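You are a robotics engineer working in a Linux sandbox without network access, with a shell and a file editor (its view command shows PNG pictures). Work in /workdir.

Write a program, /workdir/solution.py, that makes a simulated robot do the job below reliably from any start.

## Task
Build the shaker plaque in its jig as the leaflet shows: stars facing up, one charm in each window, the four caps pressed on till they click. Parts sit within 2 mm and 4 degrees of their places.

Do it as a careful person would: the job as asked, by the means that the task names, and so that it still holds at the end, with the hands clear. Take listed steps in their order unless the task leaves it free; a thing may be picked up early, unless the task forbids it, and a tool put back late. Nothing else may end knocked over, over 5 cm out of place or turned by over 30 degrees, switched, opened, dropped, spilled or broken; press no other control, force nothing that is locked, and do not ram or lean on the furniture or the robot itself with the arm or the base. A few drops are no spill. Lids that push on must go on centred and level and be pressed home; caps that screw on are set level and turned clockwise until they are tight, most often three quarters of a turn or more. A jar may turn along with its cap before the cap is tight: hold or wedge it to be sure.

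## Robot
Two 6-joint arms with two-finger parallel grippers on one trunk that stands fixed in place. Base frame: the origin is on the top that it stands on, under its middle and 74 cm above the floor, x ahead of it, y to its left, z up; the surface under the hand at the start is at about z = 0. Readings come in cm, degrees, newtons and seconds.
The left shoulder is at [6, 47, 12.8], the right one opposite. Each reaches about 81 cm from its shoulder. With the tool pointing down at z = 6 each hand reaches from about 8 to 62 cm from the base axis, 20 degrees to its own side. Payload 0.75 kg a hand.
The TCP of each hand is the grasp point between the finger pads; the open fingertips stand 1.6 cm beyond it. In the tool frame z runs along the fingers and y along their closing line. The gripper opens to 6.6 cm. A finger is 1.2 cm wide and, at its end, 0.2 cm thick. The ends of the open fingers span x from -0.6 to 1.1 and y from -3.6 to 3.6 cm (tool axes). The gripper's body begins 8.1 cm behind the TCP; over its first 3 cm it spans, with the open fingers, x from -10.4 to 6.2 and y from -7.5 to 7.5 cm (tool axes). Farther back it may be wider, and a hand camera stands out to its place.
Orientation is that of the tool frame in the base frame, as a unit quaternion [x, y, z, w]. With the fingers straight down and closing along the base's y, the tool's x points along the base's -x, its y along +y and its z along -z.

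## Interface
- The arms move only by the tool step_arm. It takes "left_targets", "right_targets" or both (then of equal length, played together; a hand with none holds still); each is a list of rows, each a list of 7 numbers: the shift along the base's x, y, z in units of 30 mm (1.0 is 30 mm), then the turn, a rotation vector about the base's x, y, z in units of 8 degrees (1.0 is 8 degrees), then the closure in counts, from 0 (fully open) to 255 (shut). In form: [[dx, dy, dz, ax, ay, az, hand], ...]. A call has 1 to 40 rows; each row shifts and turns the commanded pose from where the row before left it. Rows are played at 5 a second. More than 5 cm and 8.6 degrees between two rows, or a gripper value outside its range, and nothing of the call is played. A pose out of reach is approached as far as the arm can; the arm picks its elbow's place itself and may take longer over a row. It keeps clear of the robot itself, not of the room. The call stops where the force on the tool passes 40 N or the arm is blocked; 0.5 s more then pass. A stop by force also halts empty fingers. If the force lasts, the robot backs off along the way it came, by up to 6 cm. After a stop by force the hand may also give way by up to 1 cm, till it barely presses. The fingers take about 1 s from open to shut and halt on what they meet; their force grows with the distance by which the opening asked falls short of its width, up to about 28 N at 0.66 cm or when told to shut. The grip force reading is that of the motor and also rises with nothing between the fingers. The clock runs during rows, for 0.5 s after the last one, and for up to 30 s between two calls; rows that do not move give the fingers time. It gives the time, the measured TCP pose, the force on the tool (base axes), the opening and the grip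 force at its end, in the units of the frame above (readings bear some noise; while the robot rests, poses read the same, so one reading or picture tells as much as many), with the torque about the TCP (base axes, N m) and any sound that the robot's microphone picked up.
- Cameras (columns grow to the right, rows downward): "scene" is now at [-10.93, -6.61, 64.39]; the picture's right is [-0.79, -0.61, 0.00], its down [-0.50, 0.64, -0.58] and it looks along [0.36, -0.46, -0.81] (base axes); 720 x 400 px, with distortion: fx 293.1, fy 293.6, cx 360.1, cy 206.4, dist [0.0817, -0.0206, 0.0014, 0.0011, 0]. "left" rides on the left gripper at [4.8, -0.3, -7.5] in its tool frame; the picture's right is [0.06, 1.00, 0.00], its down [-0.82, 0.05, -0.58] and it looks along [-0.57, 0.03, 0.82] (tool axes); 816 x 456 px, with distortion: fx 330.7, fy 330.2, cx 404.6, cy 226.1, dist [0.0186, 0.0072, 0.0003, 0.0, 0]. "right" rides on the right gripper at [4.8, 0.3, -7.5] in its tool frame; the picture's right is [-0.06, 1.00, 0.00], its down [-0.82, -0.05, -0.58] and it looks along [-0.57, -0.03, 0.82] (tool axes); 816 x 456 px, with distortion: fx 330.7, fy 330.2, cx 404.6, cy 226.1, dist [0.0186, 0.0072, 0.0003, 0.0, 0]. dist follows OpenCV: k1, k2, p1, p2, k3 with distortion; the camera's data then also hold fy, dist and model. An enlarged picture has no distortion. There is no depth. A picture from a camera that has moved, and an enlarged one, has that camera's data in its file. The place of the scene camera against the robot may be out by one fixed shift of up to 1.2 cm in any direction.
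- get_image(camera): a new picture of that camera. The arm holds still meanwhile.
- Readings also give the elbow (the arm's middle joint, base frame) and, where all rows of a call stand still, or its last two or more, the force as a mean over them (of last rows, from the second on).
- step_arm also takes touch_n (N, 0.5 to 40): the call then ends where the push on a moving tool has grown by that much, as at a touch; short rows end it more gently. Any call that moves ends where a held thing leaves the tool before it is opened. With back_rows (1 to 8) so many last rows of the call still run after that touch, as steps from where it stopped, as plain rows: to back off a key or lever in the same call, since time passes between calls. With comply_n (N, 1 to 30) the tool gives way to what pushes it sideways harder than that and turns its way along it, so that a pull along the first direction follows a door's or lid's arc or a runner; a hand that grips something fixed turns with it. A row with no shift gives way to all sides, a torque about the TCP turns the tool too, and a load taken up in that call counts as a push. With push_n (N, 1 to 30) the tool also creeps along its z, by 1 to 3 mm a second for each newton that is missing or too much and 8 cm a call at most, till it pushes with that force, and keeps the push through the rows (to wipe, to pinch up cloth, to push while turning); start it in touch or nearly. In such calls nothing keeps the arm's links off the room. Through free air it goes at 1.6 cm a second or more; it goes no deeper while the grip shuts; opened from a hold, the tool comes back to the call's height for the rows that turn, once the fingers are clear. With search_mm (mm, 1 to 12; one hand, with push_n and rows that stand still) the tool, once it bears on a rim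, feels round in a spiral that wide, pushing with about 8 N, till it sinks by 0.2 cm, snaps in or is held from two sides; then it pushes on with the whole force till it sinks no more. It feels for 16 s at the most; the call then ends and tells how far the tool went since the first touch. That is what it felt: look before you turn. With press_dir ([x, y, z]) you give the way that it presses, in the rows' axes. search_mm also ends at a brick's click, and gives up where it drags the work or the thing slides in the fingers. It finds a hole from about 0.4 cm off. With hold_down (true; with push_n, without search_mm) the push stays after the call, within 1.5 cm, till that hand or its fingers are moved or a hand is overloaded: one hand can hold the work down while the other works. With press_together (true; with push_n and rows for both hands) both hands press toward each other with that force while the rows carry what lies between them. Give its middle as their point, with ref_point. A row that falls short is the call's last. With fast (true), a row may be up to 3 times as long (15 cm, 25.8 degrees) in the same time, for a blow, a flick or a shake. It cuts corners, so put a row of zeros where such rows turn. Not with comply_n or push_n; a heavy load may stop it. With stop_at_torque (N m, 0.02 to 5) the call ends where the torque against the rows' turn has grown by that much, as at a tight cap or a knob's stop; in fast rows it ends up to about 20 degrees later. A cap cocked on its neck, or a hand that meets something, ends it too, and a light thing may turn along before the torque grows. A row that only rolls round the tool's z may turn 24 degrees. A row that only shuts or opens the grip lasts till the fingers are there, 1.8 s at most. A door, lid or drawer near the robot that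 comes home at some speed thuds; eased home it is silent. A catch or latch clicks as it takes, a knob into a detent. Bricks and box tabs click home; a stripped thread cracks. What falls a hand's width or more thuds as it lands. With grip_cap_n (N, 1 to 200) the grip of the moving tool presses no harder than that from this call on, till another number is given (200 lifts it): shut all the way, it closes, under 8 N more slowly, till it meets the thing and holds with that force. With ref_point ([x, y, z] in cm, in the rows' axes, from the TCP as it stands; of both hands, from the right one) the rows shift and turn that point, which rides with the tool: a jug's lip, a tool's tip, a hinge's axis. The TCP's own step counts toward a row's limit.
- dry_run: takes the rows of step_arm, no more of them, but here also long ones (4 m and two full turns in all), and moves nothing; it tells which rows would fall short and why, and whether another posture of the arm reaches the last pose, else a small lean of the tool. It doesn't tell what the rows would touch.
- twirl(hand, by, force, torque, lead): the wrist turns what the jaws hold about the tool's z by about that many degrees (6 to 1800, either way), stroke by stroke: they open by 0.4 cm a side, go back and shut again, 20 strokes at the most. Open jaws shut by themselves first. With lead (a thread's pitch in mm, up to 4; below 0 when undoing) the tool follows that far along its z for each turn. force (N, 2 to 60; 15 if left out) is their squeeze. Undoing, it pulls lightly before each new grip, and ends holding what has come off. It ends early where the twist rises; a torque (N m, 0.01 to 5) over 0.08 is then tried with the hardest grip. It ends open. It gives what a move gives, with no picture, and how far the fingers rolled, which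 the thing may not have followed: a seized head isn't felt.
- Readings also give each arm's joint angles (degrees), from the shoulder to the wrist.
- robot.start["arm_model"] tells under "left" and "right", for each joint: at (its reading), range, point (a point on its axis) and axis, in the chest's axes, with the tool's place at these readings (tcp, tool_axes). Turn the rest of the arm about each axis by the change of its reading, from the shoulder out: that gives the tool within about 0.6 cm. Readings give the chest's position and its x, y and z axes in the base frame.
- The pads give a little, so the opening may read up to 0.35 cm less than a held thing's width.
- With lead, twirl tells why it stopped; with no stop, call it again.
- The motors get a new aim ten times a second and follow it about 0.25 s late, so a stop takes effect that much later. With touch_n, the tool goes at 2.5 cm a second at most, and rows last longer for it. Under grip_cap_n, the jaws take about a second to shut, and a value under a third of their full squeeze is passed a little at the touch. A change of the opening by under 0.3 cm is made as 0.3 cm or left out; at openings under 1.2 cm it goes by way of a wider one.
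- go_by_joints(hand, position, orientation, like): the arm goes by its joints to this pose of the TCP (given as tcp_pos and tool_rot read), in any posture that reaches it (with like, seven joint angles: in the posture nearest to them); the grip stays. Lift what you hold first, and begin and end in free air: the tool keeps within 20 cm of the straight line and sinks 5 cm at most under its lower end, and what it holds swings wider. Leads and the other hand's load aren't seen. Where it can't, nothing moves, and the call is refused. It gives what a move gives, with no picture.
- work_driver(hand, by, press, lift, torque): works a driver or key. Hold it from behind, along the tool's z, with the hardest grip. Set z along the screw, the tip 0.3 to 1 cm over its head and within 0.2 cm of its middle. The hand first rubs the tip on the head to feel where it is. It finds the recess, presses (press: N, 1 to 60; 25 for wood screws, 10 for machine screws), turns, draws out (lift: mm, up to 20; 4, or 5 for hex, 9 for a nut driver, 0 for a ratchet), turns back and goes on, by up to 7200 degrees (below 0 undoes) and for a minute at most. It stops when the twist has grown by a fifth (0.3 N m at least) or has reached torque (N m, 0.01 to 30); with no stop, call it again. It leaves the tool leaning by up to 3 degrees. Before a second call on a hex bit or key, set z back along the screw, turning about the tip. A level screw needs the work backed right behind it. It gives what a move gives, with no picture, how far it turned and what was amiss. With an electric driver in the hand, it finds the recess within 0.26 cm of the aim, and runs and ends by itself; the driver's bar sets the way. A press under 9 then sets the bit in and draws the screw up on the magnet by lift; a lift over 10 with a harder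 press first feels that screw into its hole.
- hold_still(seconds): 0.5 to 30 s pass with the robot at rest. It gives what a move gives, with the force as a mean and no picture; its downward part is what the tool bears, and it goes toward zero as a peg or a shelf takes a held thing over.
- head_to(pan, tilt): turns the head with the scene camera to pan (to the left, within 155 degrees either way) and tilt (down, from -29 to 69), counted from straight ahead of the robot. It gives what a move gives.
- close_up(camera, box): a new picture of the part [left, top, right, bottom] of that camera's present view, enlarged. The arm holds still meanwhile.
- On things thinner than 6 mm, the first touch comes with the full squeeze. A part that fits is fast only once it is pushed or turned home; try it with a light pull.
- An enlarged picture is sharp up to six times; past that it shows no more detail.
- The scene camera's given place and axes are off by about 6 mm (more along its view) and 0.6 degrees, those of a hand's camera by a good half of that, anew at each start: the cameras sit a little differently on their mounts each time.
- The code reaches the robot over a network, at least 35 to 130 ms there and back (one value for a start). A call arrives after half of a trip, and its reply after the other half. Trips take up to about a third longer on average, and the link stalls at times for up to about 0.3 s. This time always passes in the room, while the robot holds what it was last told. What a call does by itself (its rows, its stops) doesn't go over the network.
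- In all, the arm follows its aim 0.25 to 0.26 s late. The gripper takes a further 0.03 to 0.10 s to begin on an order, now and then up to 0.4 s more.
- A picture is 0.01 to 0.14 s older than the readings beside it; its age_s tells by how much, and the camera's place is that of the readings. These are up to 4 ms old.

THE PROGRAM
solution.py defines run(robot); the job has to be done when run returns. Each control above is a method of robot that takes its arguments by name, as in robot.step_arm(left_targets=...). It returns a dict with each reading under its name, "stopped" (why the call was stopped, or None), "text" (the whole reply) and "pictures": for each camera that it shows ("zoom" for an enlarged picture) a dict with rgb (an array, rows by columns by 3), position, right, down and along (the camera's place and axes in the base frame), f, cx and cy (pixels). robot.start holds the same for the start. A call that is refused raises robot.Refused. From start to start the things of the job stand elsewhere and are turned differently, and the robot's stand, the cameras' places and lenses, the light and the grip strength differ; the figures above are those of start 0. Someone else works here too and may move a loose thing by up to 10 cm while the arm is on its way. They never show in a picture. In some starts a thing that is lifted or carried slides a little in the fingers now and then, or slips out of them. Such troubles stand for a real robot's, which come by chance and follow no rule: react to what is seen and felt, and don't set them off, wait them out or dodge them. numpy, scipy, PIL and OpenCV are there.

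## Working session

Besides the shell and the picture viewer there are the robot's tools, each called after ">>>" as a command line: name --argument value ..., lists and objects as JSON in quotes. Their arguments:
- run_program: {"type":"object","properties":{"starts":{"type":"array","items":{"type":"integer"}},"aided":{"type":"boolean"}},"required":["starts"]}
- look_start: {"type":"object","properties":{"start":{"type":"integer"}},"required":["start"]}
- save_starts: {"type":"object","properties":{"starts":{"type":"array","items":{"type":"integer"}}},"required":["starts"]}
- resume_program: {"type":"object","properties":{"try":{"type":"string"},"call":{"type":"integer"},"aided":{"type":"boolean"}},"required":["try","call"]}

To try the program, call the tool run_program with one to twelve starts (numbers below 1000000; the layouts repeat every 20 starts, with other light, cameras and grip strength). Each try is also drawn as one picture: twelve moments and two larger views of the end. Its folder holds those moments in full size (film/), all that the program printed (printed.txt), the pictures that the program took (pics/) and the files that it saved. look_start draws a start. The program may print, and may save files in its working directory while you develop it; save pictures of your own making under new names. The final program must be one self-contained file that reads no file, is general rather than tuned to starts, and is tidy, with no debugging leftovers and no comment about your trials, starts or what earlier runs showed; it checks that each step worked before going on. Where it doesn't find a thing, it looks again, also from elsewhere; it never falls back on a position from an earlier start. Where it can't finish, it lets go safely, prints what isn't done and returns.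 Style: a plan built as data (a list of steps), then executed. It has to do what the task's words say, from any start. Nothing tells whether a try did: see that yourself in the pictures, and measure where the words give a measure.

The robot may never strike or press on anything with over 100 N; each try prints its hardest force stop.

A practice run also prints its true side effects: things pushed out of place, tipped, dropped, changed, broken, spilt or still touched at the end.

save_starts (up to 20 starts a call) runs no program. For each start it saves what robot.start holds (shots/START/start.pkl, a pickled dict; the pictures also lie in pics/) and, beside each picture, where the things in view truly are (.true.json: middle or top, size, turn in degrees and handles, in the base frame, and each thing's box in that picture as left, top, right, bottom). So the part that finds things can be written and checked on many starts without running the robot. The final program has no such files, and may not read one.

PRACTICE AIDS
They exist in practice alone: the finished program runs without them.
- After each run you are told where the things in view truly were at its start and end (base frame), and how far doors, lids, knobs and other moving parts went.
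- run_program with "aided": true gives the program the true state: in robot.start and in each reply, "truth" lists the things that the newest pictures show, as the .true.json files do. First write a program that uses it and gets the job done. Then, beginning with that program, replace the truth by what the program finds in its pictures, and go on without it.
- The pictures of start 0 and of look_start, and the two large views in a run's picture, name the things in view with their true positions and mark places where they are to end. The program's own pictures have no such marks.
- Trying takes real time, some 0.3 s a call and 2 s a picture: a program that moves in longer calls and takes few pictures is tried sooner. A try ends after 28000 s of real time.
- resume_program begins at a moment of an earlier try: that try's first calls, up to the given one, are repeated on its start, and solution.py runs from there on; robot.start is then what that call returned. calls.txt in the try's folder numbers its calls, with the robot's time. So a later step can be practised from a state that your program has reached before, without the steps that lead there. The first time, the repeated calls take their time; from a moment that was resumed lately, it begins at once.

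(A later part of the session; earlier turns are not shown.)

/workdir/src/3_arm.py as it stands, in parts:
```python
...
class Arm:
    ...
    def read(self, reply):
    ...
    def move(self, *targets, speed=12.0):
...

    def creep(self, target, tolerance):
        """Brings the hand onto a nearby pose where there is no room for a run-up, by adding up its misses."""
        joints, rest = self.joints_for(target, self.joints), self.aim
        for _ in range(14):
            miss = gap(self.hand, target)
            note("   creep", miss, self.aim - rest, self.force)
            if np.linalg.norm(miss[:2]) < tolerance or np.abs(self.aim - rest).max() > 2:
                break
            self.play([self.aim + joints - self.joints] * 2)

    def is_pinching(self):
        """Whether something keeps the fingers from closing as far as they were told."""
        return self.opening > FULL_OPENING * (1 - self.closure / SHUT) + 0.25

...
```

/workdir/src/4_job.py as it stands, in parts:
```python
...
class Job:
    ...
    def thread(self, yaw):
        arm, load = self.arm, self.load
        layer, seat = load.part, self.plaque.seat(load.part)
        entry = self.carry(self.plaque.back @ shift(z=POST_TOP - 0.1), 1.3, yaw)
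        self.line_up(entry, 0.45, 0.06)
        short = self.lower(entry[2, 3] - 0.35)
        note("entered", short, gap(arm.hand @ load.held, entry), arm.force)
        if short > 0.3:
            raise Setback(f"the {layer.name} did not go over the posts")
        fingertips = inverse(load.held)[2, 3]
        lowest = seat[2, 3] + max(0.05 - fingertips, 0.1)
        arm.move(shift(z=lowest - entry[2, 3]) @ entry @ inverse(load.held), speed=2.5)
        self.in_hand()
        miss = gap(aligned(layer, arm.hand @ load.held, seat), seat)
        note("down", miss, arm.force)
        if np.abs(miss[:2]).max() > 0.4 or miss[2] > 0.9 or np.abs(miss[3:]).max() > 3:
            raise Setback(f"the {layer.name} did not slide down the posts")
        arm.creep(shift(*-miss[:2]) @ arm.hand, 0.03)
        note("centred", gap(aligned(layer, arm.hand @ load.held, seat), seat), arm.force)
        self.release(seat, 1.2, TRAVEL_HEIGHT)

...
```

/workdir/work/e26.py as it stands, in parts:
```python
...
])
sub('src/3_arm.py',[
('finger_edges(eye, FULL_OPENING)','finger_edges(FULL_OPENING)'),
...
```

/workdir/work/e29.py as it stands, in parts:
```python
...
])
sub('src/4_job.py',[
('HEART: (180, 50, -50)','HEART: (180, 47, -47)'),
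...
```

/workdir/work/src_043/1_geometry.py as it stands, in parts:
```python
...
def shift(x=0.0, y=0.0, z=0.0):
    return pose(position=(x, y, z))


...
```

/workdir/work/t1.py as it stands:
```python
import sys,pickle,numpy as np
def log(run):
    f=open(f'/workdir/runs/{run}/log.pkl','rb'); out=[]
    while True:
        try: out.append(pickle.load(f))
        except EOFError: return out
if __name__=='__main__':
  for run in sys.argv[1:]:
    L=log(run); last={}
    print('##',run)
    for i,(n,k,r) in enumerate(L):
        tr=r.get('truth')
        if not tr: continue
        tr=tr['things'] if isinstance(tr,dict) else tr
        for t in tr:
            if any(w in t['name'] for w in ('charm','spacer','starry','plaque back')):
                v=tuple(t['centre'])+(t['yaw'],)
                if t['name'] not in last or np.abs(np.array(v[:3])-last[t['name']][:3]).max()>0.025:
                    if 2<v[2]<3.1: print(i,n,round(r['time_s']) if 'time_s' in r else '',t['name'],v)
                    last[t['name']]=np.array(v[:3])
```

>>> run_program --starts '[239,233,232,237]' --aided true

```text
start 239: the program ran to its end; ended at 173 s after 119 calls; force stops 0; side effects: none; picture: runs/045_start239/film.png
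truly, at the start (base frame, cm): starry backing board middle [38.9, -23.2, 1.6], turned -90.0 degrees; thick spacer frame middle [20.9, -43.7, 1.9], turned -90.0 degrees; clear pane middle [29.9, -43.7, 1.6], turned -90.0 degrees; teal front frame middle [39.0, -44.5, 1.6], turned -90.0 degrees; yellow star charm middle [10.5, 1.1, 0.5], turned -145.0 degrees; red heart charm middle [15.5, -3.9, 0.5], turned -63.0 degrees; pink disc charm middle [25.1, -2.4, 0.5], turned 70.0 degrees; brass press cap middle [20.9, -7.2, 0.7], turned -151.0 degrees; brass press cap middle [17.4, -16.7, 0.7], turned 179.0 degrees; brass press cap middle [15.7, -9.8, 0.7], turned 146.0 degrees; brass press cap middle [43.9, -33.3, 0.7], turned 11.0 degrees; keeper bar middle [38.9, 49.8, 0.5], turned -90.0 degrees; orange dotty washi roll middle [29.9, 44.3, 0.8], turned 127.0 degrees; teal dotty washi roll middle [29.9, 52.3, 0.8], turned -122.0 degrees; green dotty washi roll middle [21.9, 44.3, 0.8], turned -159.0 degrees; washi stand leaflet middle [58.3, 29.8, 13.3], turned -90.0 degrees
truly, at the end (base frame, cm): starry backing board middle [28.0, -23.2, 2.2], turned -90.0 degrees; thick spacer frame middle [27.8, -23.3, 2.8], turned -90.0 degrees; clear pane middle [29.9, -43.7, 1.6], turned -90.0 degrees; teal front frame middle [39.0, -44.5, 1.6], turned -90.0 degrees; yellow star charm middle [10.5, 1.1, 0.5], turned -145.0 degrees; red heart charm middle [15.5, -3.9, 0.5], turned -63.0 degrees; pink disc charm middle [25.1, -2.4, 0.5], turned 70.0 degrees; brass press cap middle [20.9, -7.2, 0.7], turned -151.0 degrees; brass press cap middle [17.4, -16.7, 0.7], turned 179.0 degrees; brass press cap middle [15.7, -9.8, 0.7], turned 146.0 degrees; brass press cap middle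 [43.9, -33.3, 0.7], turned 11.0 degrees; keeper bar middle [38.9, 49.8, 0.5], turned -90.0 degrees; orange dotty washi roll middle [29.9, 44.3, 0.8], turned 127.0 degrees; teal dotty washi roll middle [29.9, 52.3, 0.8], turned -122.0 degrees; green dotty washi roll middle [21.9, 44.3, 0.8], turned -159.0 degrees; washi stand leaflet middle [58.3, 29.8, 13.3], turned -90.0 degrees
The plaque is built.

start 233: the program ran to its end; ended at 178 s after 116 calls; force stops 0; side effects: none; picture: runs/045_start233/film.png
truly, at the start (base frame, cm): starry backing board middle [38.6, -22.7, 1.6], turned -90.0 degrees; thick spacer frame middle [20.9, -43.7, 1.9], turned -90.0 degrees; clear pane middle [29.4, -44.4, 1.6], turned -87.0 degrees; teal front frame middle [38.9, -44.2, 1.6], turned -90.0 degrees; yellow star charm middle [24.3, 1.5, 0.5], turned -22.0 degrees; red heart charm middle [19.1, -3.0, 0.5], turned -106.0 degrees; pink disc charm middle [16.6, -15.8, 0.5], turned -89.0 degrees; brass press cap middle [37.1, -33.3, 0.7], turned 19.0 degrees; brass press cap middle [19.8, -25.5, 0.7], turned 140.0 degrees; brass press cap middle [18.1, 1.7, 0.7], turned 7.0 degrees; brass press cap middle [33.5, -4.4, 0.7], turned -43.0 degrees; keeper bar middle [38.9, 49.8, 0.5], turned -90.0 degrees; orange dotty washi roll middle [29.9, 44.3, 0.8], turned 127.0 degrees; washi stand leaflet middle [58.3, 29.8, 13.3], turned -90.0 degrees; iron stand base middle [28.9, 29.8, 5.1], turned -90.0 degrees; wooden spindle middle [39.9, 20.8, 3.7], turned 90.0 degrees
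truly, at the end (base frame, cm): starry backing board middle [27.9, -23.3, 2.2], turned -90.0 degrees; thick spacer frame middle [28.0, -23.3, 2.8], turned -90.0 degrees; clear pane middle [29.4, -44.4, 1.6], turned -87.0 degrees; teal front frame middle [38.9, -44.2, 1.6], turned -90.0 degrees; yellow star charm middle [24.3, 1.5, 0.5], turned -22.0 degrees; red heart charm middle [19.1, -3.0, 0.5], turned -106.0 degrees; pink disc charm middle [16.6, -15.8, 0.5], turned -89.0 degrees; brass press cap middle [37.1, -33.3, 0.7], turned 19.0 degrees; brass press cap middle [19.8, -25.5, 0.7], turned 140.0 degrees; brass press cap middle [18.1, 1.7, 0.7], turned 7.0 degrees; brass press cap middle [33.5, -4.4, 0.7], turned -43.0 degrees; keeper bar middle [38.9, 49.8, 0.5], turned -90.0 degrees; orange dotty washi roll middle [29.9, 44.3, 0.8], turned 127.0 degrees; green dotty washi roll middle [21.9, 44.3, 0.8], turned -159.0 degrees; washi stand leaflet middle [58.3, 29.8, 13.3], turned -90.0 degrees; iron stand base middle [28.9, 29.8, 5.1], turned -90.0 degrees
The plaque is built.

start 232: the program ran to its end; ended at 170 s after 108 calls; force stops 0; side effects: none; picture: runs/045_start232/film.png
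truly, at the start (base frame, cm): starry backing board middle [43.9, -23.2, 1.6], turned -90.0 degrees; thick spacer frame middle [25.9, -43.8, 1.9], turned -90.0 degrees; clear pane middle [35.0, -43.2, 1.6], turned -83.0 degrees; teal front frame middle [43.2, -43.5, 1.6], turned -85.0 degrees; yellow star charm middle [19.1, 3.5, 0.5], turned -112.0 degrees; red heart charm middle [34.1, -9.4, 0.5], turned -86.0 degrees; pink disc charm middle [25.3, -25.9, 0.5], turned 93.0 degrees; brass press cap middle [39.9, -7.2, 0.7], turned 122.0 degrees; brass press cap middle [46.5, -2.8, 0.7], turned 31.0 degrees; brass press cap middle [20.2, -7.1, 0.7], turned 30.0 degrees; brass press cap middle [41.1, -11.7, 0.7], turned 1.0 degrees; orange dotty washi roll middle [34.9, 44.3, 0.8], turned 127.0 degrees; keeper bar middle [43.9, 49.7, 0.5], turned -90.0 degrees; teal dotty washi roll middle [34.9, 52.2, 0.8], turned -122.0 degrees; green dotty washi roll middle [26.9, 44.3, 0.8], turned -159.0 degrees; iron stand base middle [33.9, 29.7, 5.1], turned -90.0 degrees
truly, at the end (base frame, cm): starry backing board middle [32.9, -23.2, 2.2], turned -90.0 degrees; thick spacer frame middle [32.9, -23.3, 2.8], turned -90.0 degrees; clear pane middle [35.0, -43.2, 1.6], turned -83.0 degrees; teal front frame middle [43.2, -43.5, 1.6], turned -85.0 degrees; yellow star charm middle [19.1, 3.5, 0.5], turned -112.0 degrees; red heart charm middle [34.1, -9.4, 0.5], turned -86.0 degrees; pink disc charm middle [25.3, -25.9, 0.5], turned 93.0 degrees; brass press cap middle [39.9, -7.2, 0.7], turned 122.0 degrees; brass press cap middle [46.5, -2.8, 0.7], turned 31.0 degrees; brass press cap middle [20.2, -7.1, 0.7], turned 30.0 degrees; brass press cap middle [41.1, -11.7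, 0.7], turned 1.0 degrees; orange dotty washi roll middle [34.9, 44.3, 0.8], turned 127.0 degrees; keeper bar middle [43.9, 49.7, 0.5], turned -90.0 degrees; teal dotty washi roll middle [34.9, 52.2, 0.8], turned -122.0 degrees; green dotty washi roll middle [26.9, 44.3, 0.8], turned -159.0 degrees; iron stand base middle [33.9, 29.7, 5.1], turned -90.0 degrees
The plaque is built.

start 237: the program ran to its end; ended at 192 s after 106 calls; force stops 0; side effects: none; picture: runs/045_start237/film.png
truly, at the start (base frame, cm): starry backing board middle [43.9, -23.2, 1.6], turned -90.0 degrees; thick spacer frame middle [25.9, -43.7, 1.9], turned -90.0 degrees; clear pane middle [34.9, -43.9, 1.6], turned -86.0 degrees; teal front frame middle [44.6, -43.3, 1.6], turned -87.0 degrees; yellow star charm middle [21.5, -25.6, 0.5], turned -143.0 degrees; red heart charm middle [19.2, -12.2, 0.5], turned -84.0 degrees; pink disc charm middle [40.3, -2.0, 0.5], turned 117.0 degrees; brass press cap middle [30.2, -7.3, 0.7], turned -172.0 degrees; brass press cap middle [54.9, 1.8, 0.7], turned -34.0 degrees; brass press cap middle [38.1, -24.0, 0.7], turned 49.0 degrees; brass press cap middle [20.7, -17.9, 0.7], turned -173.0 degrees; red dotty washi roll middle [26.9, 7.3, 0.8], turned 90.0 degrees; yellow dotty washi roll middle [34.9, 7.3, 0.8], turned 164.0 degrees; pink dotty washi roll middle [26.9, 15.3, 0.8], turned -11.0 degrees; blue dotty washi roll middle [34.9, 15.3, 0.8], turned -85.0 degrees; thumb nut middle [43.9, 10.8, 0.7], turned 90.0 degrees
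truly, at the end (base frame, cm): starry backing board middle [32.9, -23.3, 2.2], turned -90.0 degrees; thick spacer frame middle [32.9, -23.3, 2.8], turned -90.0 degrees; clear pane middle [34.9, -43.9, 1.6], turned -86.0 degrees; teal front frame middle [44.6, -43.3, 1.6], turned -87.0 degrees; yellow star charm middle [21.5, -25.6, 0.5], turned -143.0 degrees; red heart charm middle [19.2, -12.2, 0.5], turned -84.0 degrees; pink disc charm middle [40.3, -2.0, 0.5], turned 117.0 degrees; brass press cap middle [30.2, -7.3, 0.7], turned -172.0 degrees; brass press cap middle [54.9, 1.8, 0.7], turned -34.0 degrees; brass press cap middle [38.1, -24.0, 0.7], turned 49.0 degrees; brass press cap middle [20.7, -17.9, 0.7], turned -173.0 degrees; plaque back middle [33.0, -23.3, 2.8], turned -90.0 degrees; washi stand leaflet middle [63.3, 29.8, 13.3], turned -90.0 degrees; shaker plaque leaflet middle [63.3, -30.5, 13.3], turned -91.0 degrees; keeper bar middle [43.9, 49.8, 0.5], turned -90.0 degrees
The plaque is built.
```

```bash
cd /workdir && for r in runs/045_*; do echo $r; grep -h "posts\|down\|laid\|creep\|centred" $r/notes.txt | cut -c1-130; python work/t1.py $(basename $r) | tail -n +2; done
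```

```text
runs/045_start232
25 43s posts [0.96 0.93] [-0.02  0.03  0.02 -0.07  0.07 -0.06  0.   -0.    0.  ]
49 81s down [ 0.11  0.1   0.48  0.18 -0.16 -0.1 ] [-0.4  0.3  1.7]
49 81s    creep [0.11 0.1  0.   0.   0.   0.  ] [0. 0. 0. 0. 0. 0.] [-0.4  0.3  1.7]
50 83s    creep [-0.09 -0.06 -0.19 -0.23  0.26  0.02] [-0.01 -0.23  0.34  0.   -0.11 -0.01] [2.  2.  0.6]
51 84s    creep [-0.09 -0.06 -0.2  -0.23  0.26  0.02] [-0.04 -0.48  0.27  0.01 -0.13 -0.02] [-1.   0.5 -0.1]
52 85s    creep [-0.09 -0.06 -0.2  -0.23  0.26  0.02] [-0.06 -0.74  0.18  0.02 -0.12 -0.03] [ 0.6  0.7 -1. ]
53 86s    creep [-0.1  -0.07 -0.19 -0.31  0.34  0.01] [-0.09 -1.    0.1   0.03 -0.12 -0.04] [ 0.9  0.6 -0.5]
54 87s    creep [-0.11 -0.03 -0.18 -0.09  0.42  0.17] [-0.11 -1.3   0.08  0.05 -0.27 -0.06] [ 0.7  0.8 -1.7]
55 88s    creep [-0.09 -0.02 -0.16 -0.    0.34  0.01] [-0.07 -1.55  0.03 -0.2  -0.35  0.3 ] [ 0.5  1.4 -2.5]
56 89s    creep [ 0.05 -0.06  0.01 -0.21 -0.25 -0.47] [-0.01 -1.74 -0.05 -0.46 -0.33  0.53] [ 1.2  0.4 -1.4]
57 90s    creep [ 0.06 -0.03  0.05 -0.13 -0.33 -0.31] [-0.08 -1.7  -0.09 -0.07 -0.28 -0.24] [ 0.2  0.7 -1.8]
58 91s    creep [-0.03  0.06  0.1   0.15  0.01  0.32] [-0.17 -1.59 -0.13  0.31 -0.19 -0.85] [ 1.5  0.  -1.8]
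59 92s    creep [-0.02  0.08  0.12  0.22 -0.07  0.49] [-0.2  -1.45 -0.11  0.17 -0.26 -0.49] [-0.1  0.5 -0.6]
60 93s    creep [ 0.05  0.04  0.13  0.22 -0.07  0.32] [-0.24 -1.25 -0.12  0.02 -0.24  0.04] [-1.4  0.3 -0.7]
61 94s    creep [ 0.06  0.05  0.14  0.24 -0.09 -0.33] [-0.18 -1.09 -0.05 -0.12 -0.27  0.51] [-1.9 -0.5 -1.6]
62 95s    creep [ 0.09  0.03  0.15  0.01 -0.33  0.  ] [-0.11 -0.93  0.04 -0.28 -0.29  0.34] [ 0.7 -0.1 -0.6]
63 96s centred [ 0.01  0.08  0.62  0.43 -0.4  -0.09] [-0.1  0.1  1.5]
68 104s laid [ 0.04  0.06 -0.01 -0.07 -0.07 -0.04]
72 109s posts [0.99 0.81] [-0.04 -0.    0.01  0.11 -0.09  0.04 -0.01  0.03 -0.14]
101 156s down [ 0.02  0.03  0.29  0.24 -0.13 -0.08] [0.9 0.2 1.9]
101 156s    creep [0.02 0.03 0.   0.   0.   0.  ] [0. 0. 0. 0. 0. 0.] [0.9 0.2 1.9]
102 157s    creep [-0.01  0.02 -0.04 -0.1   0.    0.01] [-0.03 -0.06  0.08  0.   -0.03 -0.03] [ 0.  -0.6  2. ]
102 157s centred [-0.01  0.02  0.25  0.14 -0.13 -0.08] [ 0.  -0.6  2. ]
107 165s laid [-0.02  0.02 -0.05  0.09  0.11 -0.32]
8 step_arm 12 plaque back (32.9, -23.2, 2.8, -90.0)
47 step_arm 81 starry backing board (33.0, -23.2, 2.7, -90.0)
47 step_arm 81 plaque back (33.0, -23.2, 2.8, -90.0)
50 step_arm 83 starry backing board (32.8, -23.3, 2.5, -90.0)
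50 step_arm 83 plaque back (32.9, -23.3, 2.8, -90.0)
53 step_arm 86 starry backing board (32.8, -23.4, 2.5, -90.0)
54 step_arm 87 starry backing board (32.8, -23.3, 2.5, -90.0)
56 step_arm 89 starry backing board (33.0, -23.4, 2.7, -91.0)
57 step_arm 90 starry backing board (33.0, -23.3, 2.7, -90.0)
58 step_arm 91 starry backing board (32.9, -23.2, 2.8, -90.0)
60 step_arm 93 starry backing board (33.0, -23.3, 2.8, -90.0)
61 step_arm 94 starry backing board (33.0, -23.2, 2.8, -90.0)
62 step_arm 95 starry backing board (33.0, -23.3, 2.8, -90.0)
63 step_arm 96 starry backing board (33.0, -23.2, 2.8, -90.0)
64 step_arm 99 starry backing board (33.0, -23.2, 2.2, -90.0)
98 step_arm 156 starry backing board (32.9, -23.2, 2.2, -90.0)
103 step_arm 159 thick spacer frame (32.9, -23.3, 2.8, -90.0)
runs/045_start233
25 44s posts [0.96 0.92] [ 0.02  0.03  0.01  0.25  0.12 -0.04  0.01 -0.01  0.01]
50 83s down [0.04 0.15 0.64 0.11 0.35 0.03] [-0.1  1.2  1.3]
50 83s    creep [0.04 0.15 0.   0.   0.   0.  ] [0. 0. 0. 0. 0. 0.] [-0.1  1.2  1.3]
51 84s    creep [-0.03 -0.03 -0.11 -0.16  0.17  0.  ] [-0.11 -0.22  0.3   0.   -0.08 -0.12] [0.6 1.4 1. ]
52 85s    creep [-0.03 -0.04 -0.25 -0.09 -0.08 -0.08] [-0.11 -0.43  0.3  -0.03 -0.1  -0.09] [0.8 1.9 4. ]
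53 86s    creep [-0.03 -0.05 -0.24 -0.09 -0.08 -0.08] [-0.19 -0.66  0.02  0.11  0.41 -0.33] [ 2.   1.8 -0.6]
54 87s    creep [-0.2  -0.12 -0.11 -0.48  0.49  0.  ] [-0.26 -0.86 -0.28  0.25  0.9  -0.56] [-0.6  1.2 -2.2]
55 88s    creep [-0.08 -0.08 -0.09 -0.4   0.25  0.08] [-0.36 -1.07 -0.29  0.18  0.43 -0.61] [ 0.9  1.2 -2.2]
56 89s    creep [ 0.04 -0.07 -0.07 -0.15  0.01  0.24] [-0.43 -1.28 -0.22  0.29  0.11 -0.67] [ 0.3  0.6 -0.4]
57 90s    creep [ 0.07 -0.02 -0.04  0.09 -0.07  0.  ] [-0.36 -1.41 -0.23  0.41  0.12 -0.43] [ 0.3  1.4 -1.7]
58 91s    creep [ 0.07  0.04  0.05  0.17 -0.16 -0.  ] [-0.24 -1.45 -0.28  0.4   0.32 -0.3 ] [ 1.4  1.6 -1.4]
59 92s    creep [ 0.08  0.06  0.09  0.25 -0.24 -0.  ] [-0.2  -1.38 -0.25  0.41  0.46 -0.26] [ 2.2  1.5 -1.6]
60 94s    creep [-0.02  0.01  0.11  0.09  0.09 -0.08] [-0.17 -1.21 -0.26  0.43  0.63 -0.25] [ 0.1  0.3 -1.5]
60 94s centred [-0.02  0.01  0.75  0.2   0.44 -0.05] [ 0.1  0.3 -1.5]
65 102s laid [-0.04 -0.05  0.02 -0.12  0.25 -0.15]
69 106s posts [0.93 0.82] [-0.07  0.02  0.    0.08 -0.07 -0.01  0.02  0.05 -0.01]
96 150s down [0.05 0.12 0.32 0.12 0.16 0.04] [0.8 0.2 1.5]
96 150s    creep [0.05 0.12 0.   0.   0.   0.  ] [0. 0. 0. 0. 0. 0.] [0.8 0.2 1.5]
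97 152s    creep [-0.07  0.01 -0.18 -0.12 -0.   -0.  ] [-0.07 -0.2   0.26  0.   -0.06 -0.07] [1.4 1.6 2.6]
98 153s    creep [-0.09 -0.04 -0.23  0.01  0.12  0.12] [-0.24 -0.39  0.09  0.1   0.21 -0.3 ] [1.2 0.4 0.2]
99 154s    creep [-0.11 -0.09 -0.22  0.01  0.24  0.01] [-0.24 -0.56 -0.23 -0.03  0.63 -0.1 ] [ 1.8  3.2 -0.9]
100 155s    creep [-0.11 -0.1  -0.18 -0.1   0.36  0.01] [-0.15 -0.7  -0.58 -0.27  0.96  0.16] [ 0.5  2.3 -2. ]
101 156s    creep [-0.12 -0.1  -0.11 -0.35  0.11 -0.  ] [-0.05 -0.87 -0.79 -0.52  1.03  0.42] [ 0.6  2.8 -3.3]
102 157s    creep [ 0.01 -0.06 -0.   -0.47 -0.01  0.1 ] [-0.19 -0.97 -0.93 -0.33  0.93  0.16] [-0.9  0.1 -1.6]
103 158s    creep [ 0.05 -0.05  0.01 -0.36 -0.13 -0.13] [-0.32 -1.11 -0.74  0.07  0.55 -0.11] [ 0.6  1.6 -1.4]
104 159s    creep [ 0.06  0.17  0.1   0.47  0.01 -0.1 ] [-0.42 -1.2  -0.59  0.49  0.31 -0.58] [ 0.1  1.7 -1.2]
105 160s    creep [ 0.05  0.17  0.11  0.47  0.01 -0.1 ] [-0.31 -1.14 -0.43  0.08  0.43 -0.34] [ 2.   2.1 -0.7]
106 161s    creep [ 0.06  0.12  0.09  0.11 -0.24 -0.12] [-0.22 -1.06 -0.28 -0.33  0.53 -0.11] [ 0.4  2.  -0.4]
107 162s    creep [ 0.06  0.07  0.12  0.11 -0.23 -0.  ] [-0.35 -1.   -0.12 -0.19  0.56 -0.44] [ 0.8  2.6 -0.9]
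108 163s    creep [ 0.05 -0.07  0.04 -0.12 -0.23 -0.01] [-0.42 -0.86 -0.01 -0.07  0.55 -0.59] [ 0.7  2.4 -1.4]
109 164s    creep [ 0.02 -0.06  0.04  0.   -0.11  0.11] [-0.44 -0.74 -0.07  0.25  0.55 -0.81] [1.2 1.5 0.1]
110 165s centred [ 0.02 -0.06  0.35  0.12  0.05  0.15] [ 0.9  2.4 -0.6]
115 173s laid [-0.03 -0.09 -0.04  0.07  0.08  0.19]
8 step_arm 13 plaque back (27.9, -23.2, 2.8, -90.0)
46 step_arm 79 plaque back (27.9, -23.3, 2.8, -90.0)
48 step_arm 83 starry backing board (28.0, -23.1, 2.8, -90.0)
48 step_arm 83 plaque back (28.0, -23.2, 2.8, -90.0)
51 step_arm 84 starry backing board (28.0, -23.3, 2.7, -90.0)
52 step_arm 85 starry backing board (27.9, -23.3, 2.6, -90.0)
54 step_arm 87 starry backing board (27.8, -23.4, 2.7, -90.0)
54 step_arm 87 plaque back (27.9, -23.3, 2.8, -90.0)
55 step_arm 88 starry backing board (27.9, -23.3, 2.7, -90.0)
56 step_arm 89 starry backing board (28.0, -23.3, 2.8, -90.0)
57 step_arm 90 plaque back (28.0, -23.3, 2.8, -90.0)
58 step_arm 91 starry backing board (28.0, -23.2, 2.9, -90.0)
61 step_arm 96 starry backing board (27.9, -23.3, 2.2, -90.0)
92 step_arm 148 plaque back (27.9, -23.3, 2.8, -90.0)
93 step_arm 150 starry backing board (27.9, -23.2, 2.2, -90.0)
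93 step_arm 150 plaque back (28.0, -23.3, 2.8, -90.0)
97 step_arm 152 thick spacer frame (27.9, -23.3, 3.0, -90.0)
99 step_arm 154 starry backing board (27.9, -23.3, 2.2, -90.0)
99 step_arm 154 thick spacer frame (27.9, -23.4, 3.0, -90.0)
104 step_arm 159 starry backing board (27.9, -23.2, 2.2, -90.0)
104 step_arm 159 plaque back (28.0, -23.2, 2.8, -90.0)
108 step_arm 163 starry backing board (27.9, -23.3, 2.2, -90.0)
108 step_arm 163 plaque back (28.0, -23.3, 2.8, -90.0)
111 step_arm 167 thick spacer frame (28.0, -23.3, 2.8, -90.0)
111 step_arm 167 plaque back (27.9, -23.3, 2.8, -90.0)
runs/045_start237
26 52s posts [0.99 0.94] [-0.    0.01  0.03  0.18  0.2  -0.09  0.   -0.01  0.02]
52 96s down [0.07 0.1  0.76 0.24 0.06 0.01] [ 0.2 -0.4  1.8]
52 96s    creep [0.07 0.1  0.   0.   0.   0.  ] [0. 0. 0. 0. 0. 0.] [ 0.2 -0.4  1.8]
53 98s    creep [-0.03 -0.   -0.15 -0.16  0.17  0.01] [-0.05 -0.19  0.28  0.   -0.09 -0.05] [0.8 0.8 1.8]
54 99s    creep [-0.04 -0.01 -0.16 -0.16  0.17  0.01] [-0.08 -0.45  0.32  0.01 -0.09 -0.08] [-1.8 -0.8 -0.2]
55 100s    creep [-0.02 -0.   -0.16 -0.08  0.09  0.01] [-0.11 -0.7   0.31  0.02 -0.07 -0.11] [1.7 1.4 0.1]
55 100s centred [-0.02  0.    0.6   0.17  0.15  0.03] [1.7 1.4 0.1]
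60 108s laid [ 0.01 -0.05  0.02 -0.2   0.18 -0.04]
64 113s posts [0.96 0.86] [-0.05 -0.02  0.03  0.04 -0.13  0.   -0.03  0.05 -0.04]
98 177s down [ 0.05  0.12  0.45  0.27 -0.17 -0.04] [ 0.4 -0.8  1. ]
98 177s    creep [0.05 0.12 0.   0.   0.   0.  ] [0. 0. 0. 0. 0. 0.] [ 0.4 -0.8  1. ]
99 179s    creep [-0.04  0.03 -0.11 -0.11  0.12  0.12] [-0.09 -0.19  0.27  0.   -0.08 -0.09] [-0.3 -0.4  1.3]
100 180s    creep [-0.01 -0.02 -0.12 -0.11  0.12  0.01] [-0.17 -0.39  0.31  0.01 -0.08 -0.06] [0.1 0.2 1.4]
100 180s centred [-0.01 -0.02  0.33  0.15 -0.05 -0.03] [0.1 0.2 1.4]
105 188s laid [-0.04 -0.1  -0.06  0.13  0.04 -0.01]
1 step_arm 9 plaque back (32.9, -23.2, 2.8, -90.0)
49 step_arm 94 plaque back (32.9, -23.3, 2.8, -90.0)
50 step_arm 96 starry backing board (33.0, -23.2, 3.0, -90.0)
50 step_arm 96 plaque back (33.0, -23.2, 2.8, -90.0)
53 step_arm 98 starry backing board (32.9, -23.3, 2.8, -90.0)
56 step_arm 102 starry backing board (32.9, -23.3, 2.2, -90.0)
94 step_arm 175 plaque back (32.9, -23.2, 2.8, -90.0)
95 step_arm 177 plaque back (33.0, -23.2, 2.8, -90.0)
101 step_arm 182 thick spacer frame (32.9, -23.3, 2.8, -90.0)
101 step_arm 182 plaque back (33.0, -23.3, 2.8, -90.0)
runs/045_start239
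25 42s posts [0.98 0.94] [-0.02 -0.01  0.01  0.06  0.12  0.07  0.01 -0.01 -0.01]
49 81s down [ 0.08  0.15  0.45  0.2   0.13 -0.04] [0.7 0.  1.4]
49 81s    creep [0.08 0.15 0.   0.   0.   0.  ] [0. 0. 0. 0. 0. 0.] [0.7 0.  1.4]
50 82s    creep [-0.04  0.   -0.15 -0.16  0.16 -0.01] [-0.07 -0.26  0.36  0.   -0.1  -0.07] [1.  1.4 1. ]
51 83s    creep [-0.05 -0.01 -0.16 -0.16  0.16 -0.01] [-0.12 -0.54  0.38 -0.01 -0.07 -0.13] [ 1.5  2.5 -0.3]
52 84s    creep [-0.06 -0.01 -0.17 -0.16  0.32 -0.01] [-0.18 -0.81  0.36 -0.01 -0.01 -0.19] [ 1.   1.4 -1.3]
53 85s    creep [-0.07 -0.02 -0.12 -0.    0.15  0.15] [-0.18 -1.14  0.41 -0.16 -0.05 -0.1 ] [ 2.3  3.1 -1.1]
54 86s    creep [-0.08 -0.03 -0.12 -0.    0.15  0.15] [-0.17 -1.25  0.27 -0.3   0.09  0.15] [ 1.4  1.2 -1.4]
55 87s    creep [-0.04 -0.05 -0.08 -0.   -0.01 -0.01] [-0.16 -1.34  0.09 -0.44  0.24  0.39] [ 0.5  0.7 -1.6]
56 88s    creep [-0.06 -0.1  -0.04 -0.08  0.08 -0.  ] [-0.15 -1.33 -0.11 -0.43  0.44  0.39] [ 0.3  0.9 -1.9]
57 89s    creep [-0.05 -0.1   0.01 -0.08  0.08 -0.  ] [-0.11 -1.26 -0.3  -0.43  0.45  0.43] [-0.4 -1.5 -2.4]
58 90s    creep [ 0.03 -0.05  0.06  0.   -0.01  0.  ] [-0.05 -1.15 -0.44 -0.43  0.36  0.49] [-1.8 -0.4 -1.3]
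59 91s    creep [ 0.05 -0.04  0.08  0.   -0.   -0.16] [ 0.05 -1.05 -0.43 -0.43  0.26  0.58] [-0.3 -1.6 -2.2]
60 92s    creep [ 0.07 -0.03  0.09  0.08 -0.09 -0.16] [ 0.17 -0.96 -0.36 -0.43  0.11  0.54] [-0.2 -1.1 -0.1]
61 93s    creep [ 0.08  0.06  0.11  0.16 -0.16 -0.16] [ 0.3  -0.82 -0.33 -0.42  0.06  0.5 ] [ 0.9  0.  -1.3]
62 94s    creep [ 0.08  0.07  0.12  0.08 -0.24  0.  ] [ 0.32 -0.71 -0.22 -0.4   0.06  0.35] [ 0.3  0.2 -0.3]
63 95s centred [ 0.12  0.11  0.56  0.36 -0.2  -0.04] [ 0.5  0.5 -0.3]
68 102s laid [ 0.09  0.08  0.03 -0.12  0.06 -0.1 ]
72 107s posts [1.   0.88] [-0.01 -0.01  0.01  0.05  0.01  0.04  0.01 -0.02 -0.02]
99 147s down [ 0.02  0.11  0.3   0.   -0.12 -0.1 ] [0.7 0.2 1.2]
99 147s    creep [0.02 0.11 0.   0.   0.   0.  ] [0. 0. 0. 0. 0. 0.] [0.7 0.2 1.2]
100 148s    creep [-0.03  0.06 -0.05 -0.11  0.12 -0.  ] [-0.11 -0.15  0.21 -0.   -0.05 -0.11] [0.8 0.7 0.3]
101 149s    creep [ 0.04 -0.05 -0.07 -0.11  0.11 -0.  ] [-0.22 -0.34  0.34 -0.01 -0.16 -0.22] [1.  0.5 0.5]
102 150s    creep [-0.   -0.1  -0.21 -0.12 -0.01 -0.13] [-0.12 -0.5   0.39 -0.   -0.21 -0.12] [2.5 1.6 0.9]
103 151s    creep [-0.01 -0.09 -0.22 -0.12 -0.12 -0.13] [-0.05 -0.68  0.14  0.1   0.15 -0.24] [ 0.1  0.8 -1.2]
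104 152s    creep [-0.1  -0.13 -0.2  -0.23  0.22  0.22] [-0.06 -0.83 -0.19  0.31  0.61 -0.5 ] [ 2.2  2.7 -3.4]
105 153s    creep [-0.13 -0.14 -0.11 -0.22  0.45  0.11] [-0.03 -0.99 -0.44  0.31  0.71 -0.24] [ 0.9  0.  -2.8]
106 154s    creep [-0.11 -0.11 -0.04 -0.11  0.56  0.11] [ 0.08 -1.1  -0.57  0.11  0.47  0.09] [ 0.6  0.5 -2.3]
107 155s    creep [ 0.04  0.1   0.01 -0.   -0.22 -0.23] [ 0.28 -1.18 -0.56 -0.28  0.08  0.63] [ 1.1  2.2 -2. ]
108 156s    creep [ 0.03  0.06  0.07 -0.12 -0.22 -0.22] [ 0.11 -1.25 -0.45 -0.08  0.19  0.12] [ 0.6  0.3 -2.5]
109 157s    creep [-0.01  0.12  0.09  0.12 -0.    0.23] [-0.08 -1.23 -0.31  0.2   0.1  -0.46] [ 0.4  0.1 -2.3]
110 158s    creep [ 0.    0.11  0.1   0.12 -0.01  0.35] [-0.18 -1.2  -0.14  0.11 -0.02 -0.28] [ 0.4  0.8 -1.6]
111 158s    creep [ 0.08  0.13  0.1   0.34 -0.24  0.11] [-0.27 -1.16  0.05  0.02 -0.16  0.03] [1.1 1.7 0.1]
112 160s    creep [ 0.11  0.1   0.1   0.23 -0.23 -0.11] [-0.29 -1.03  0.12 -0.06  0.06  0.17] [ 1.2  2.2 -0.5]
113 160s centred [-0.07 -0.07  0.28 -0.11 -0.12 -0.1 ] [ 0.8  1.3 -0.6]
118 168s laid [-0.08 -0.05 -0.05 -0.01  0.05 -0.35]
8 step_arm 12 plaque back (27.9, -23.2, 2.8, -90.0)
46 step_arm 78 plaque back (27.9, -23.3, 2.8, -90.0)
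47 step_arm 81 starry backing board (28.0, -23.1, 2.6, -90.0)
47 step_arm 81 plaque back (27.9, -23.2, 2.8, -90.0)
50 step_arm 82 starry backing board (27.8, -23.3, 2.4, -90.0)
53 step_arm 85 starry backing board (27.8, -23.3, 2.5, -90.0)
55 step_arm 87 plaque back (27.9, -23.3, 2.8, -90.0)
56 step_arm 88 starry backing board (27.8, -23.4, 2.6, -90.0)
58 step_arm 90 starry backing board (27.9, -23.3, 2.7, -90.0)
61 step_arm 93 starry backing board (27.9, -23.2, 2.7, -90.0)
63 step_arm 95 starry backing board (28.0, -23.2, 2.7, -90.0)
63 step_arm 95 plaque back (27.9, -23.2, 2.8, -90.0)
64 step_arm 97 starry backing board (28.0, -23.2, 2.2, -90.0)
96 step_arm 147 starry backing board (27.9, -23.1, 2.2, -90.0)
102 step_arm 150 starry backing board (27.9, -23.2, 2.2, -90.0)
102 step_arm 150 thick spacer frame (27.9, -23.3, 2.9, -90.0)
102 step_arm 150 plaque back (27.9, -23.3, 2.8, -90.0)
104 step_arm 152 thick spacer frame (27.8, -23.4, 3.0, -90.0)
104 step_arm 152 plaque back (27.8, -23.3, 2.8, -90.0)
107 step_arm 155 plaque back (27.9, -23.2, 2.8, -90.0)
108 step_arm 156 starry backing board (27.9, -23.1, 2.2, -90.0)
111 step_arm 158 starry backing board (28.0, -23.1, 2.2, -90.0)
113 step_arm 160 starry backing board (28.0, -23.2, 2.2, -90.0)
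114 step_arm 163 thick spacer frame (27.8, -23.3, 2.8, -90.0)
114 step_arm 163 plaque back (27.9, -23.3, 2.8, -90.0)
```

```bash
cd /workdir && python - <<'E'
import re
p='src/3_arm.py'; s=open(p).read()
a=s.index('    def creep('); b=s.index('    def is_pinching(')
open(p,'w').write(s[:a]+s[b:])
p='src/4_job.py'; s=open(p).read()
s=s.replace('''        arm.creep(shift(*-miss[:2]) @ arm.hand, 0.03)
''','''        arm.move(shift(*-0.7 * miss[:2]) @ arm.goal)     # to the middle of its play; the joints overshoot
''')
open(p,'w').write(s)
E
for f in $(grep -l "hook" runs/0[2-4]*/notes.txt); do echo $f; grep -h -B1 -A16 "hook" $f | grep "placed\|hook" | cut -c1-120; done | head -90; cat work/inject.py; cat work/inject.txt
```

```text
runs/034_start1057/notes.txt
4 1086s hook 270 [ 34.69 -20.6    3.28] [ 0.    0.23 -0.  ] [[ 34.69 -20.88   3.15]
23 1127s hook 115 [ 34.06 -18.32   3.3 ] [ 0.13 -0.27 -0.  ] [[ 34.33 -18.9    3.59]
48 1172s hook 30 [ 35.5  -19.     3.32] [-0.26 -0.15 -0.  ] [[ 34.95 -19.32   3.62]
70 1216s hook 205 [ 33.35 -20.2    3.31] [ 0.31  0.15 -0.  ] [[ 33.11 -20.32   3.19]
90 1254s hook 300 [ 35.14 -20.65   3.28] [-0.14  0.23 -0.  ] [[ 35.27 -20.88   3.16]
110 1300s hook 115 [ 34.04 -18.51   3.27] [ 0.1  -0.21 -0.  ] [[ 34.31 -19.08   3.57]
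runs/035_start1057/notes.txt
4 1086s hook 114.00 [-0.28 -0.84  0.8 ] [-0.16  0.37  0.  ] [ 34.52 -20.82   3.05  34.15 -19.99   3.47]
26 1132s hook 114.00 [-0.28 -0.84  0.83] [-0.16  0.37  0.  ] [ 34.5  -20.82   3.07  34.13 -19.99   3.49]
42 1167s hook -96.00 [0.95 0.46 0.82] [-0.04 -0.42  0.  ] [ 35.29 -19.47   3.52  35.38 -18.57   3.09]
61 1203s hook 30.00 [-0.85 -0.03  0.81] [0.41 0.24 0.  ] [ 33.09 -19.94   3.09  33.88 -19.49   3.51]
80 1239s hook 30.00 [-0.85 -0.03  0.79] [0.41 0.24 0.  ] [ 33.12 -19.94   3.05  33.91 -19.49   3.48]
100 1276s hook 42.00 [-0.89  0.    0.82] [0.35 0.31 0.  ] [ 33.18 -19.93   3.07  33.85 -19.33   3.5 ]
117 1305s hook 42.00 [-0.89  0.    0.82] [0.33 0.3  0.  ] [ 33.23 -19.9    3.08  33.9  -19.29   3.5 ]
132 1333s hook -132.00 [1.07 0.44 0.82] [-0.23 -0.26  0.  ] [ 35.37 -19.39   3.48  35.98 -18.71   3.06]
150 1368s hook -150.00 [0.15 1.13 0.82] [-0.71 -0.41  0.  ] [ 34.12 -18.74   3.5   34.91 -18.28   3.08]
174 1414s hook 54.00 [ 0.3  -0.95  0.83] [0.57 0.78 0.  ] [ 34.06 -21.22   3.07  34.59 -20.48   3.49]
192 1446s hook 48.00 [ 0.22 -0.95  0.8 ] [0.63 0.7  0.  ] [ 34.25 -20.96   3.05  34.86 -20.28   3.48]
210 1479s hook 48.00 [ 0.22 -0.95  0.79] [0.63 0.7  0.  ] [ 34.3  -20.99   3.06  34.9  -20.32   3.48]
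229 1513s hook 54.00 [ 0.29 -0.96  0.79] [0.57 0.79 0.  ] [ 34.43 -20.96   3.06  34.96 -20.23   3.48]
249 1550s hook 48.00 [ 0.32 -0.99  0.8 ] [0.66 0.73 0.  ] [ 34.5  -20.96   3.07  35.1  -20.29   3.5 ]
268 1583s hook -120.00 [0.12 1.01 0.81] [-0.25 -0.44  0.  ] [ 34.45 -18.54   3.47  34.91 -17.76   3.05]
286 1615s hook -120.00 [0.12 1.01 0.84] [-0.25 -0.44  0.  ] [ 34.23 -18.82   3.5   34.68 -18.03   3.08]
304 1649s hook -18.00 [-0.3   1.04  0.84] [ 0.42 -0.14  0.  ] [ 33.66 -18.43   3.08  34.52 -18.71   3.5 ]
321 1686s hook 132.00 [-0.12 -0.92  0.84] [-0.33  0.36  0.  ] [ 34.78 -20.91   3.08  34.17 -20.23   3.5 ]
344 1728s hook -96.00 [0.57 0.64 0.83] [-0.05 -0.48  0.  ] [ 34.82 -19.26   3.48  34.91 -18.36   3.06]
365 1765s hook 48.00 [-0.84 -0.19  0.82] [0.34 0.37 0.  ] [ 33.06 -20.18   3.06  33.66 -19.51   3.49]
385 1807s hook -108.00 [0.84 0.65 0.83] [-0.13 -0.4   0.  ] [ 35.14 -19.31   3.5   35.42 -18.44   3.07]
404 1840s hook 48.00 [-0.92 -0.12  0.82] [0.31 0.35 0.  ] [ 33.14 -20.1    3.08  33.74 -19.43   3.5 ]
421 1869s hook 54.00 [-0.95 -0.12  0.8 ] [0.29 0.4  0.  ] [ 33.12 -20.12   3.04  33.65 -19.38   3.46]
437 1897s hook -120.00 [0.96 0.66 0.83] [-0.21 -0.36  0.  ] [ 35.26 -19.28   3.49  35.71 -18.5    3.07]
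runs/036_start1062/notes.txt
185 278s placed [-0.13 -0.12 -0.06  0.06  0.05 -0.  ] (array([ 27.9, -27.2,   2.8]), {'tilt': 0})
185 278s hook 40 [-0.88 -0.74  0.96] [0.13 0.11 0.  ] [ 26.63 -27.87   3.05  27.33 -27.28   3.48]
201 312s placed [ 0.08  0.03 -0.04  0.05  0.08 -0.  ] (array([ 28.1, -27.1,   2.8]), {'tilt': 0})
runs/036_start1067/notes.txt
156 243s placed [0.12 0.27 0.02 0.06 0.12 1.71] (array([ 28. , -22.9,   2.8]), {'tilt': 0})
156 243s hook 295 [-0.34  0.73  0.88] [ 0.08 -0.17  0.  ] [ 29.27 -24.23   3.48  28.88 -23.41   3.06]
174 277s placed [ 0.18  0.08  0.03 -0.06  0.12  2.01] (array([ 28.1, -23.1,   2.8]), {'tilt': 0})
174 277s hook 230 [0.84 1.   0.87] [-0.11 -0.13  0.  ] [ 29.88 -24.13   3.5   30.46 -23.43   3.08]
194 319s placed [ 0.07 -0.03  0.03  0.04  0.11  2.07] (array([ 28. , -23.2,   2.8]), {'tilt': 0})
runs/036_start1073/notes.txt
124 199s placed [ 0.24 -0.24  0.09 -0.01 -0.   -0.15] (array([ 28.3, -19.2,   2.8]), {'tilt': 0})
124 199s hook 90 [ 0.   -1.09  0.81] [0.   0.24 0.  ] [ 27.77 -21.01   3.12  27.77 -20.1    3.54]
142 234s placed [ 0.22  0.07  0.02  0.04 -0.03  1.12] (array([ 28.3, -18.9,   2.8]), {'tilt': 0})
142 234s hook 210 [0.74 0.42 0.88] [-0.2  -0.11  0.  ] [ 27.9  -19.21   3.49  28.69 -18.75   3.07]
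159 267s placed [ 0.1  -0.12  0.16 -0.02 -0.01  5.68] (array([ 28.1, -19.2,   2.8]), {'tilt': 0})
191 316s placed [ 0.4  -0.28  0.06  0.04 -0.    0.05] (array([ 28.4, -23.4,   2.8]), {'tilt': 0})
191 316s hook 65 [-0.34 -0.74  0.84] [0.03 0.07 0.  ] [ 27.23 -24.69   3.06  27.62 -23.87   3.48]
205 344s placed [ 0.47 -0.24  0.02  0.09 -0.02 -0.24] (array([ 28.4, -23.4,   2.8]), {'tilt': 0})
205 344s hook 65 [-0.35 -0.75  0.88] [0.01 0.02 0.  ] [ 27.27 -24.67   3.03  27.66 -23.85   3.46]
217 368s placed [ 0.47 -0.23  0.01  0.08 -0.02 -0.22] (array([ 28.4, -23.4,   2.8]), {'tilt': 0})
217 368s hook 240 [0.65 1.12 0.89] [-0.02 -0.03  0.  ] [ 28.05 -23.13   3.46  28.51 -22.34   3.04]
233 398s placed [ 0.44 -0.26  0.03  0.07 -0.01  0.11] (array([ 28.4, -23.5,   2.8]), {'tilt': 0})
233 398s hook 65 [-0.34 -0.74  0.87] [0.02 0.04 0.  ] [ 27.25 -24.73   3.14  27.63 -23.91   3.56]
249 427s placed [ 0.54 -0.19  0.02  0.08 -0.04 -0.07] (array([ 28.5, -23.4,   2.8]), {'tilt': 0})
249 427s hook 240 [0.65 1.12 0.88] [-0.05 -0.09  0.  ] [ 28.12 -23.13   3.44  28.57 -22.34   3.02]
269 466s placed [ 0.42 -0.33  0.02  0.07 -0.01  0.37] (array([ 28.4, -23.6,   2.8]), {'tilt': 0})
269 466s hook 60 [-0.39 -0.67  0.88] [0.04 0.06 0.  ] [ 27.17 -24.74   3.12  27.62 -23.96   3.55]
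283 494s placed [ 0.49 -0.22  0.02  0.09 -0.03  0.18] (array([ 28.4, -23.4,   2.8]), {'tilt': 0})
328 567s placed [-0.15 -0.12 -0.07  0.09 -0.07  0.  ] (array([ 27.8, -27.4,   2.8]), {'tilt': 0})
328 567s hook 40 [-0.88 -0.74  0.97] [0.14 0.12 0.  ] [ 25.8  -28.54   3.07  26.49 -27.96   3.49]
343 595s placed [ 0.04  0.04 -0.08  0.1  -0.03  0.  ] (array([ 27.9, -27.2,   2.8]), {'tilt': 0})
353 608s placed [ 0.49 -0.22  0.04  0.04 -0.01  0.36] (array([ 28.5, -23.4,   2.8]), {'tilt': 0})
353 608s hook 240 [0.65 1.12 0.86] [-0.03 -0.05  0.  ] [ 28.12 -23.13   3.46  28.57 -22.35   3.03]
368 636s placed [ 0.46 -0.27  0.03  0.03 -0.01  0.09] (array([ 28.4, -23.5,   2.8]), {'tilt': 0})
368 636s hook 65 [-0.34 -0.74  0.87] [0.02 0.04 0.  ] [ 27.3  -24.73   3.13  27.68 -23.91   3.55]
382 665s placed [ 0.5  -0.24  0.02  0.08 -0.02  0.15] (array([ 28.5, -23.5,   2.8]), {'tilt': 0})
382 665s hook 240 [0.65 1.12 0.88] [-0.02 -0.04  0.  ] [ 28.07 -23.23   3.44  28.52 -22.45   3.02]
399 698s placed [ 0.46 -0.23  0.02  0.02 -0.01  0.32] (array([ 28.4, -23.5,   2.8]), {'tilt': 0})
399 698s hook 240 [0.65 1.12 0.88] [-0.02 -0.03  0.  ] [ 28.06 -23.19   3.55  28.51 -22.4    3.13]
411 722s placed [ 0.42 -0.3   0.04  0.07 -0.01  0.48] (array([ 28.4, -23.6,   2.8]), {'tilt': 0})
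411 722s hook 60 [-0.39 -0.67  0.86] [0.02 0.04 0.  ] [ 27.15 -24.72   3.12  27.61 -23.94   3.54]
429 759s placed [ 0.43 -0.24  0.02  0.07 -0.03  0.79] (array([ 28.4, -23.5,   2.8]), {'tilt': 0})
429 759s hook 65 [-0.34 -0.73  0.88] [0.02 0.03 0.  ] [ 27.21 -24.79   3.01  27.59 -23.96   3.44]
443 784s placed [ 0.43 -0.24  0.02  0.1  -0.02  0.81] (array([ 28.4, -23.5,   2.8]), {'tilt': 0})
runs/036_start1078/notes.txt
165 235s placed [0.17 0.19 0.05 0.06 0.14 0.19] (array([ 28. , -23.1,   2.8]), {'tilt': 0})
165 235s hook 225 [0.92 0.92 0.85] [-0.18 -0.18  0.  ] [ 28.85 -22.11   3.5   29.49 -21.47   3.08]
182 266s placed [-0.03 -0.01  0.07  0.15  0.13  0.5 ] (array([ 27.8, -23.3,   2.8]), {'tilt': 0})
230 345s placed [ 0.26 -0.44 -0.05  0.22  0.13 -0.  ] (array([ 28.1, -27.8,   2.8]), {'tilt': 0})
230 345s hook 140 [ 0.88 -0.74  0.95] [-0.37  0.31  0.  ] [ 28.8  -27.55   3.48  29.5  -28.14   3.05]
248 380s placed [ 0.23 -0.45 -0.02  0.2   0.11 -0.  ] (array([ 28.1, -27.8,   2.8]), {'tilt': 0})
248 380s hook 140 [ 0.88 -0.74  0.92] [-0.35  0.3   0.  ] [ 28.77 -27.5    3.45  29.47 -28.08   3.02]
266 409s placed [ 0.16 -0.38 -0.02  0.19  0.11 -0.  ] (array([ 28. , -27.7,   2.8]), {'tilt': 0})
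266 409s hook 140 [ 0.88 -0.74  0.92] [-0.28  0.24  0.  ] [ 28.72 -27.38   3.49  29.41 -27.97   3.07]
285 438s placed [-0.45  0.2  -0.01  0.17  0.12 -0.  ] (array([ 27.3, -27. ,   2.8]), {'tilt': 0})
285 438s hook 310 [-0.74  0.88  0.91] [ 0.28 -0.34  0.  ] [ 27.31 -25.97   3.5   26.73 -25.28   3.07]
302 472s placed [-0.16 -0.1  -0.04 -0.02  0.1   0.  ] (array([ 27.7, -27.3,   2.8]), {'tilt': 0})

# drops the load on purpose, to practise the recoveries
_INJ = {"left": None, "seen": {}}
_CFG = eval(open("/workdir/work/inject.txt").read())
_m = re.search(r"start(\d+)", _os.getcwd())
_START = int(_m.group(1)) if _m else -1
note("cwd", _os.getcwd(), _START)
_RNG = np.random.default_rng(_START + 1 + _CFG.get("seed", 0))
_play0, _pick0 = Arm.play, Job.pick
def _pick(self, part, sighting):
    key = (part.name, len(self.plaque.caps))
    n = _INJ["seen"][key] = _INJ["seen"].get(key, 0) + 1
    _INJ["job"], _INJ["left"] = self, None
    kind = "layer" if part.is_layer else "cap" if part is CAP else "charm"
    if _START >= _CFG["from"] or _START < 0:
        if n <= _CFG[kind][0]: _INJ["left"] = int(_RNG.integers(*_CFG[kind][1:]))
    return _pick0(self, part, sighting)
def _play(self, aims, closures=None):
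    job = _INJ.get("job")
    if job and job.load and _INJ["left"] is not None:
        if _INJ["left"] < len(aims):
            k = max(_INJ["left"], 1); _INJ["left"] = None; c0 = self.closure
            c = 255 * max(1 - (self.opening + 0.55) / 6.6, 0)
            a = list(aims[:k + 2]); a += [a[-1]] * (k + 4 - len(a))
            _play0(self, a, [self.closure] * k + [c] * (len(a) - k))
            _play0(self, [self.aim] * 4, [c0] * 4); self.slips += 1
            note("INJECTED", job.load.part.name, (self.hand @ job.load.held)[:3, 3], self.opening)
            raise Setback("injected slip")
        _INJ["left"] -= len(aims)
    return _play0(self, aims, closures)
Arm.play, Job.pick = _play, _pick
_measure0 = Job.measure
def _measure(self, part, guess):
    s = _measure0(self, part, guess)
    word = {"starry board": "starry", "spacer frame": "spacer", "clear pane": "pane", "teal front frame": "teal", "cap": "press cap"}.get(part.name, part.name)
    if s is None or tilt_of(s.place) > 2 or distance(s.place, guess) > 1: note("   truth", truth_near(s.place if s else guess, word))
    return s
Job.measure = _measure
_lower0, _pick1 = Job.lower, Job.pick
def _pick2(self, part, sighting):
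    _INJ["late"] = False
    if _CFG.get("late") and _START % 2 and _START >= _CFG["from"]:
        kind = "layer" if part.is_layer else "cap" if part is CAP else "charm"
        key = ("late", part.name, len(self.plaque.caps)); n = _INJ["seen"][key] = _INJ["seen"].get(key, 0) + 1
        _INJ["job"], _INJ["left"], _INJ["late"] = self, None, n <= _CFG[kind][0]
        return _pick0(self, part, sighting)
    return _pick1(self, part, sighting)
def _lower(self, z):
    if _INJ.get("late"): _INJ["late"], _INJ["left"] = False, int(_RNG.integers(0, 17 if self.load.part.is_layer else 9))
    return _lower0(self, z)
Job.pick, Job.lower = _pick2, _lower
{"from":1000,"layer":(1,14,50),"charm":(0,32,70),"cap":(1,10,50),"seed":33}
```

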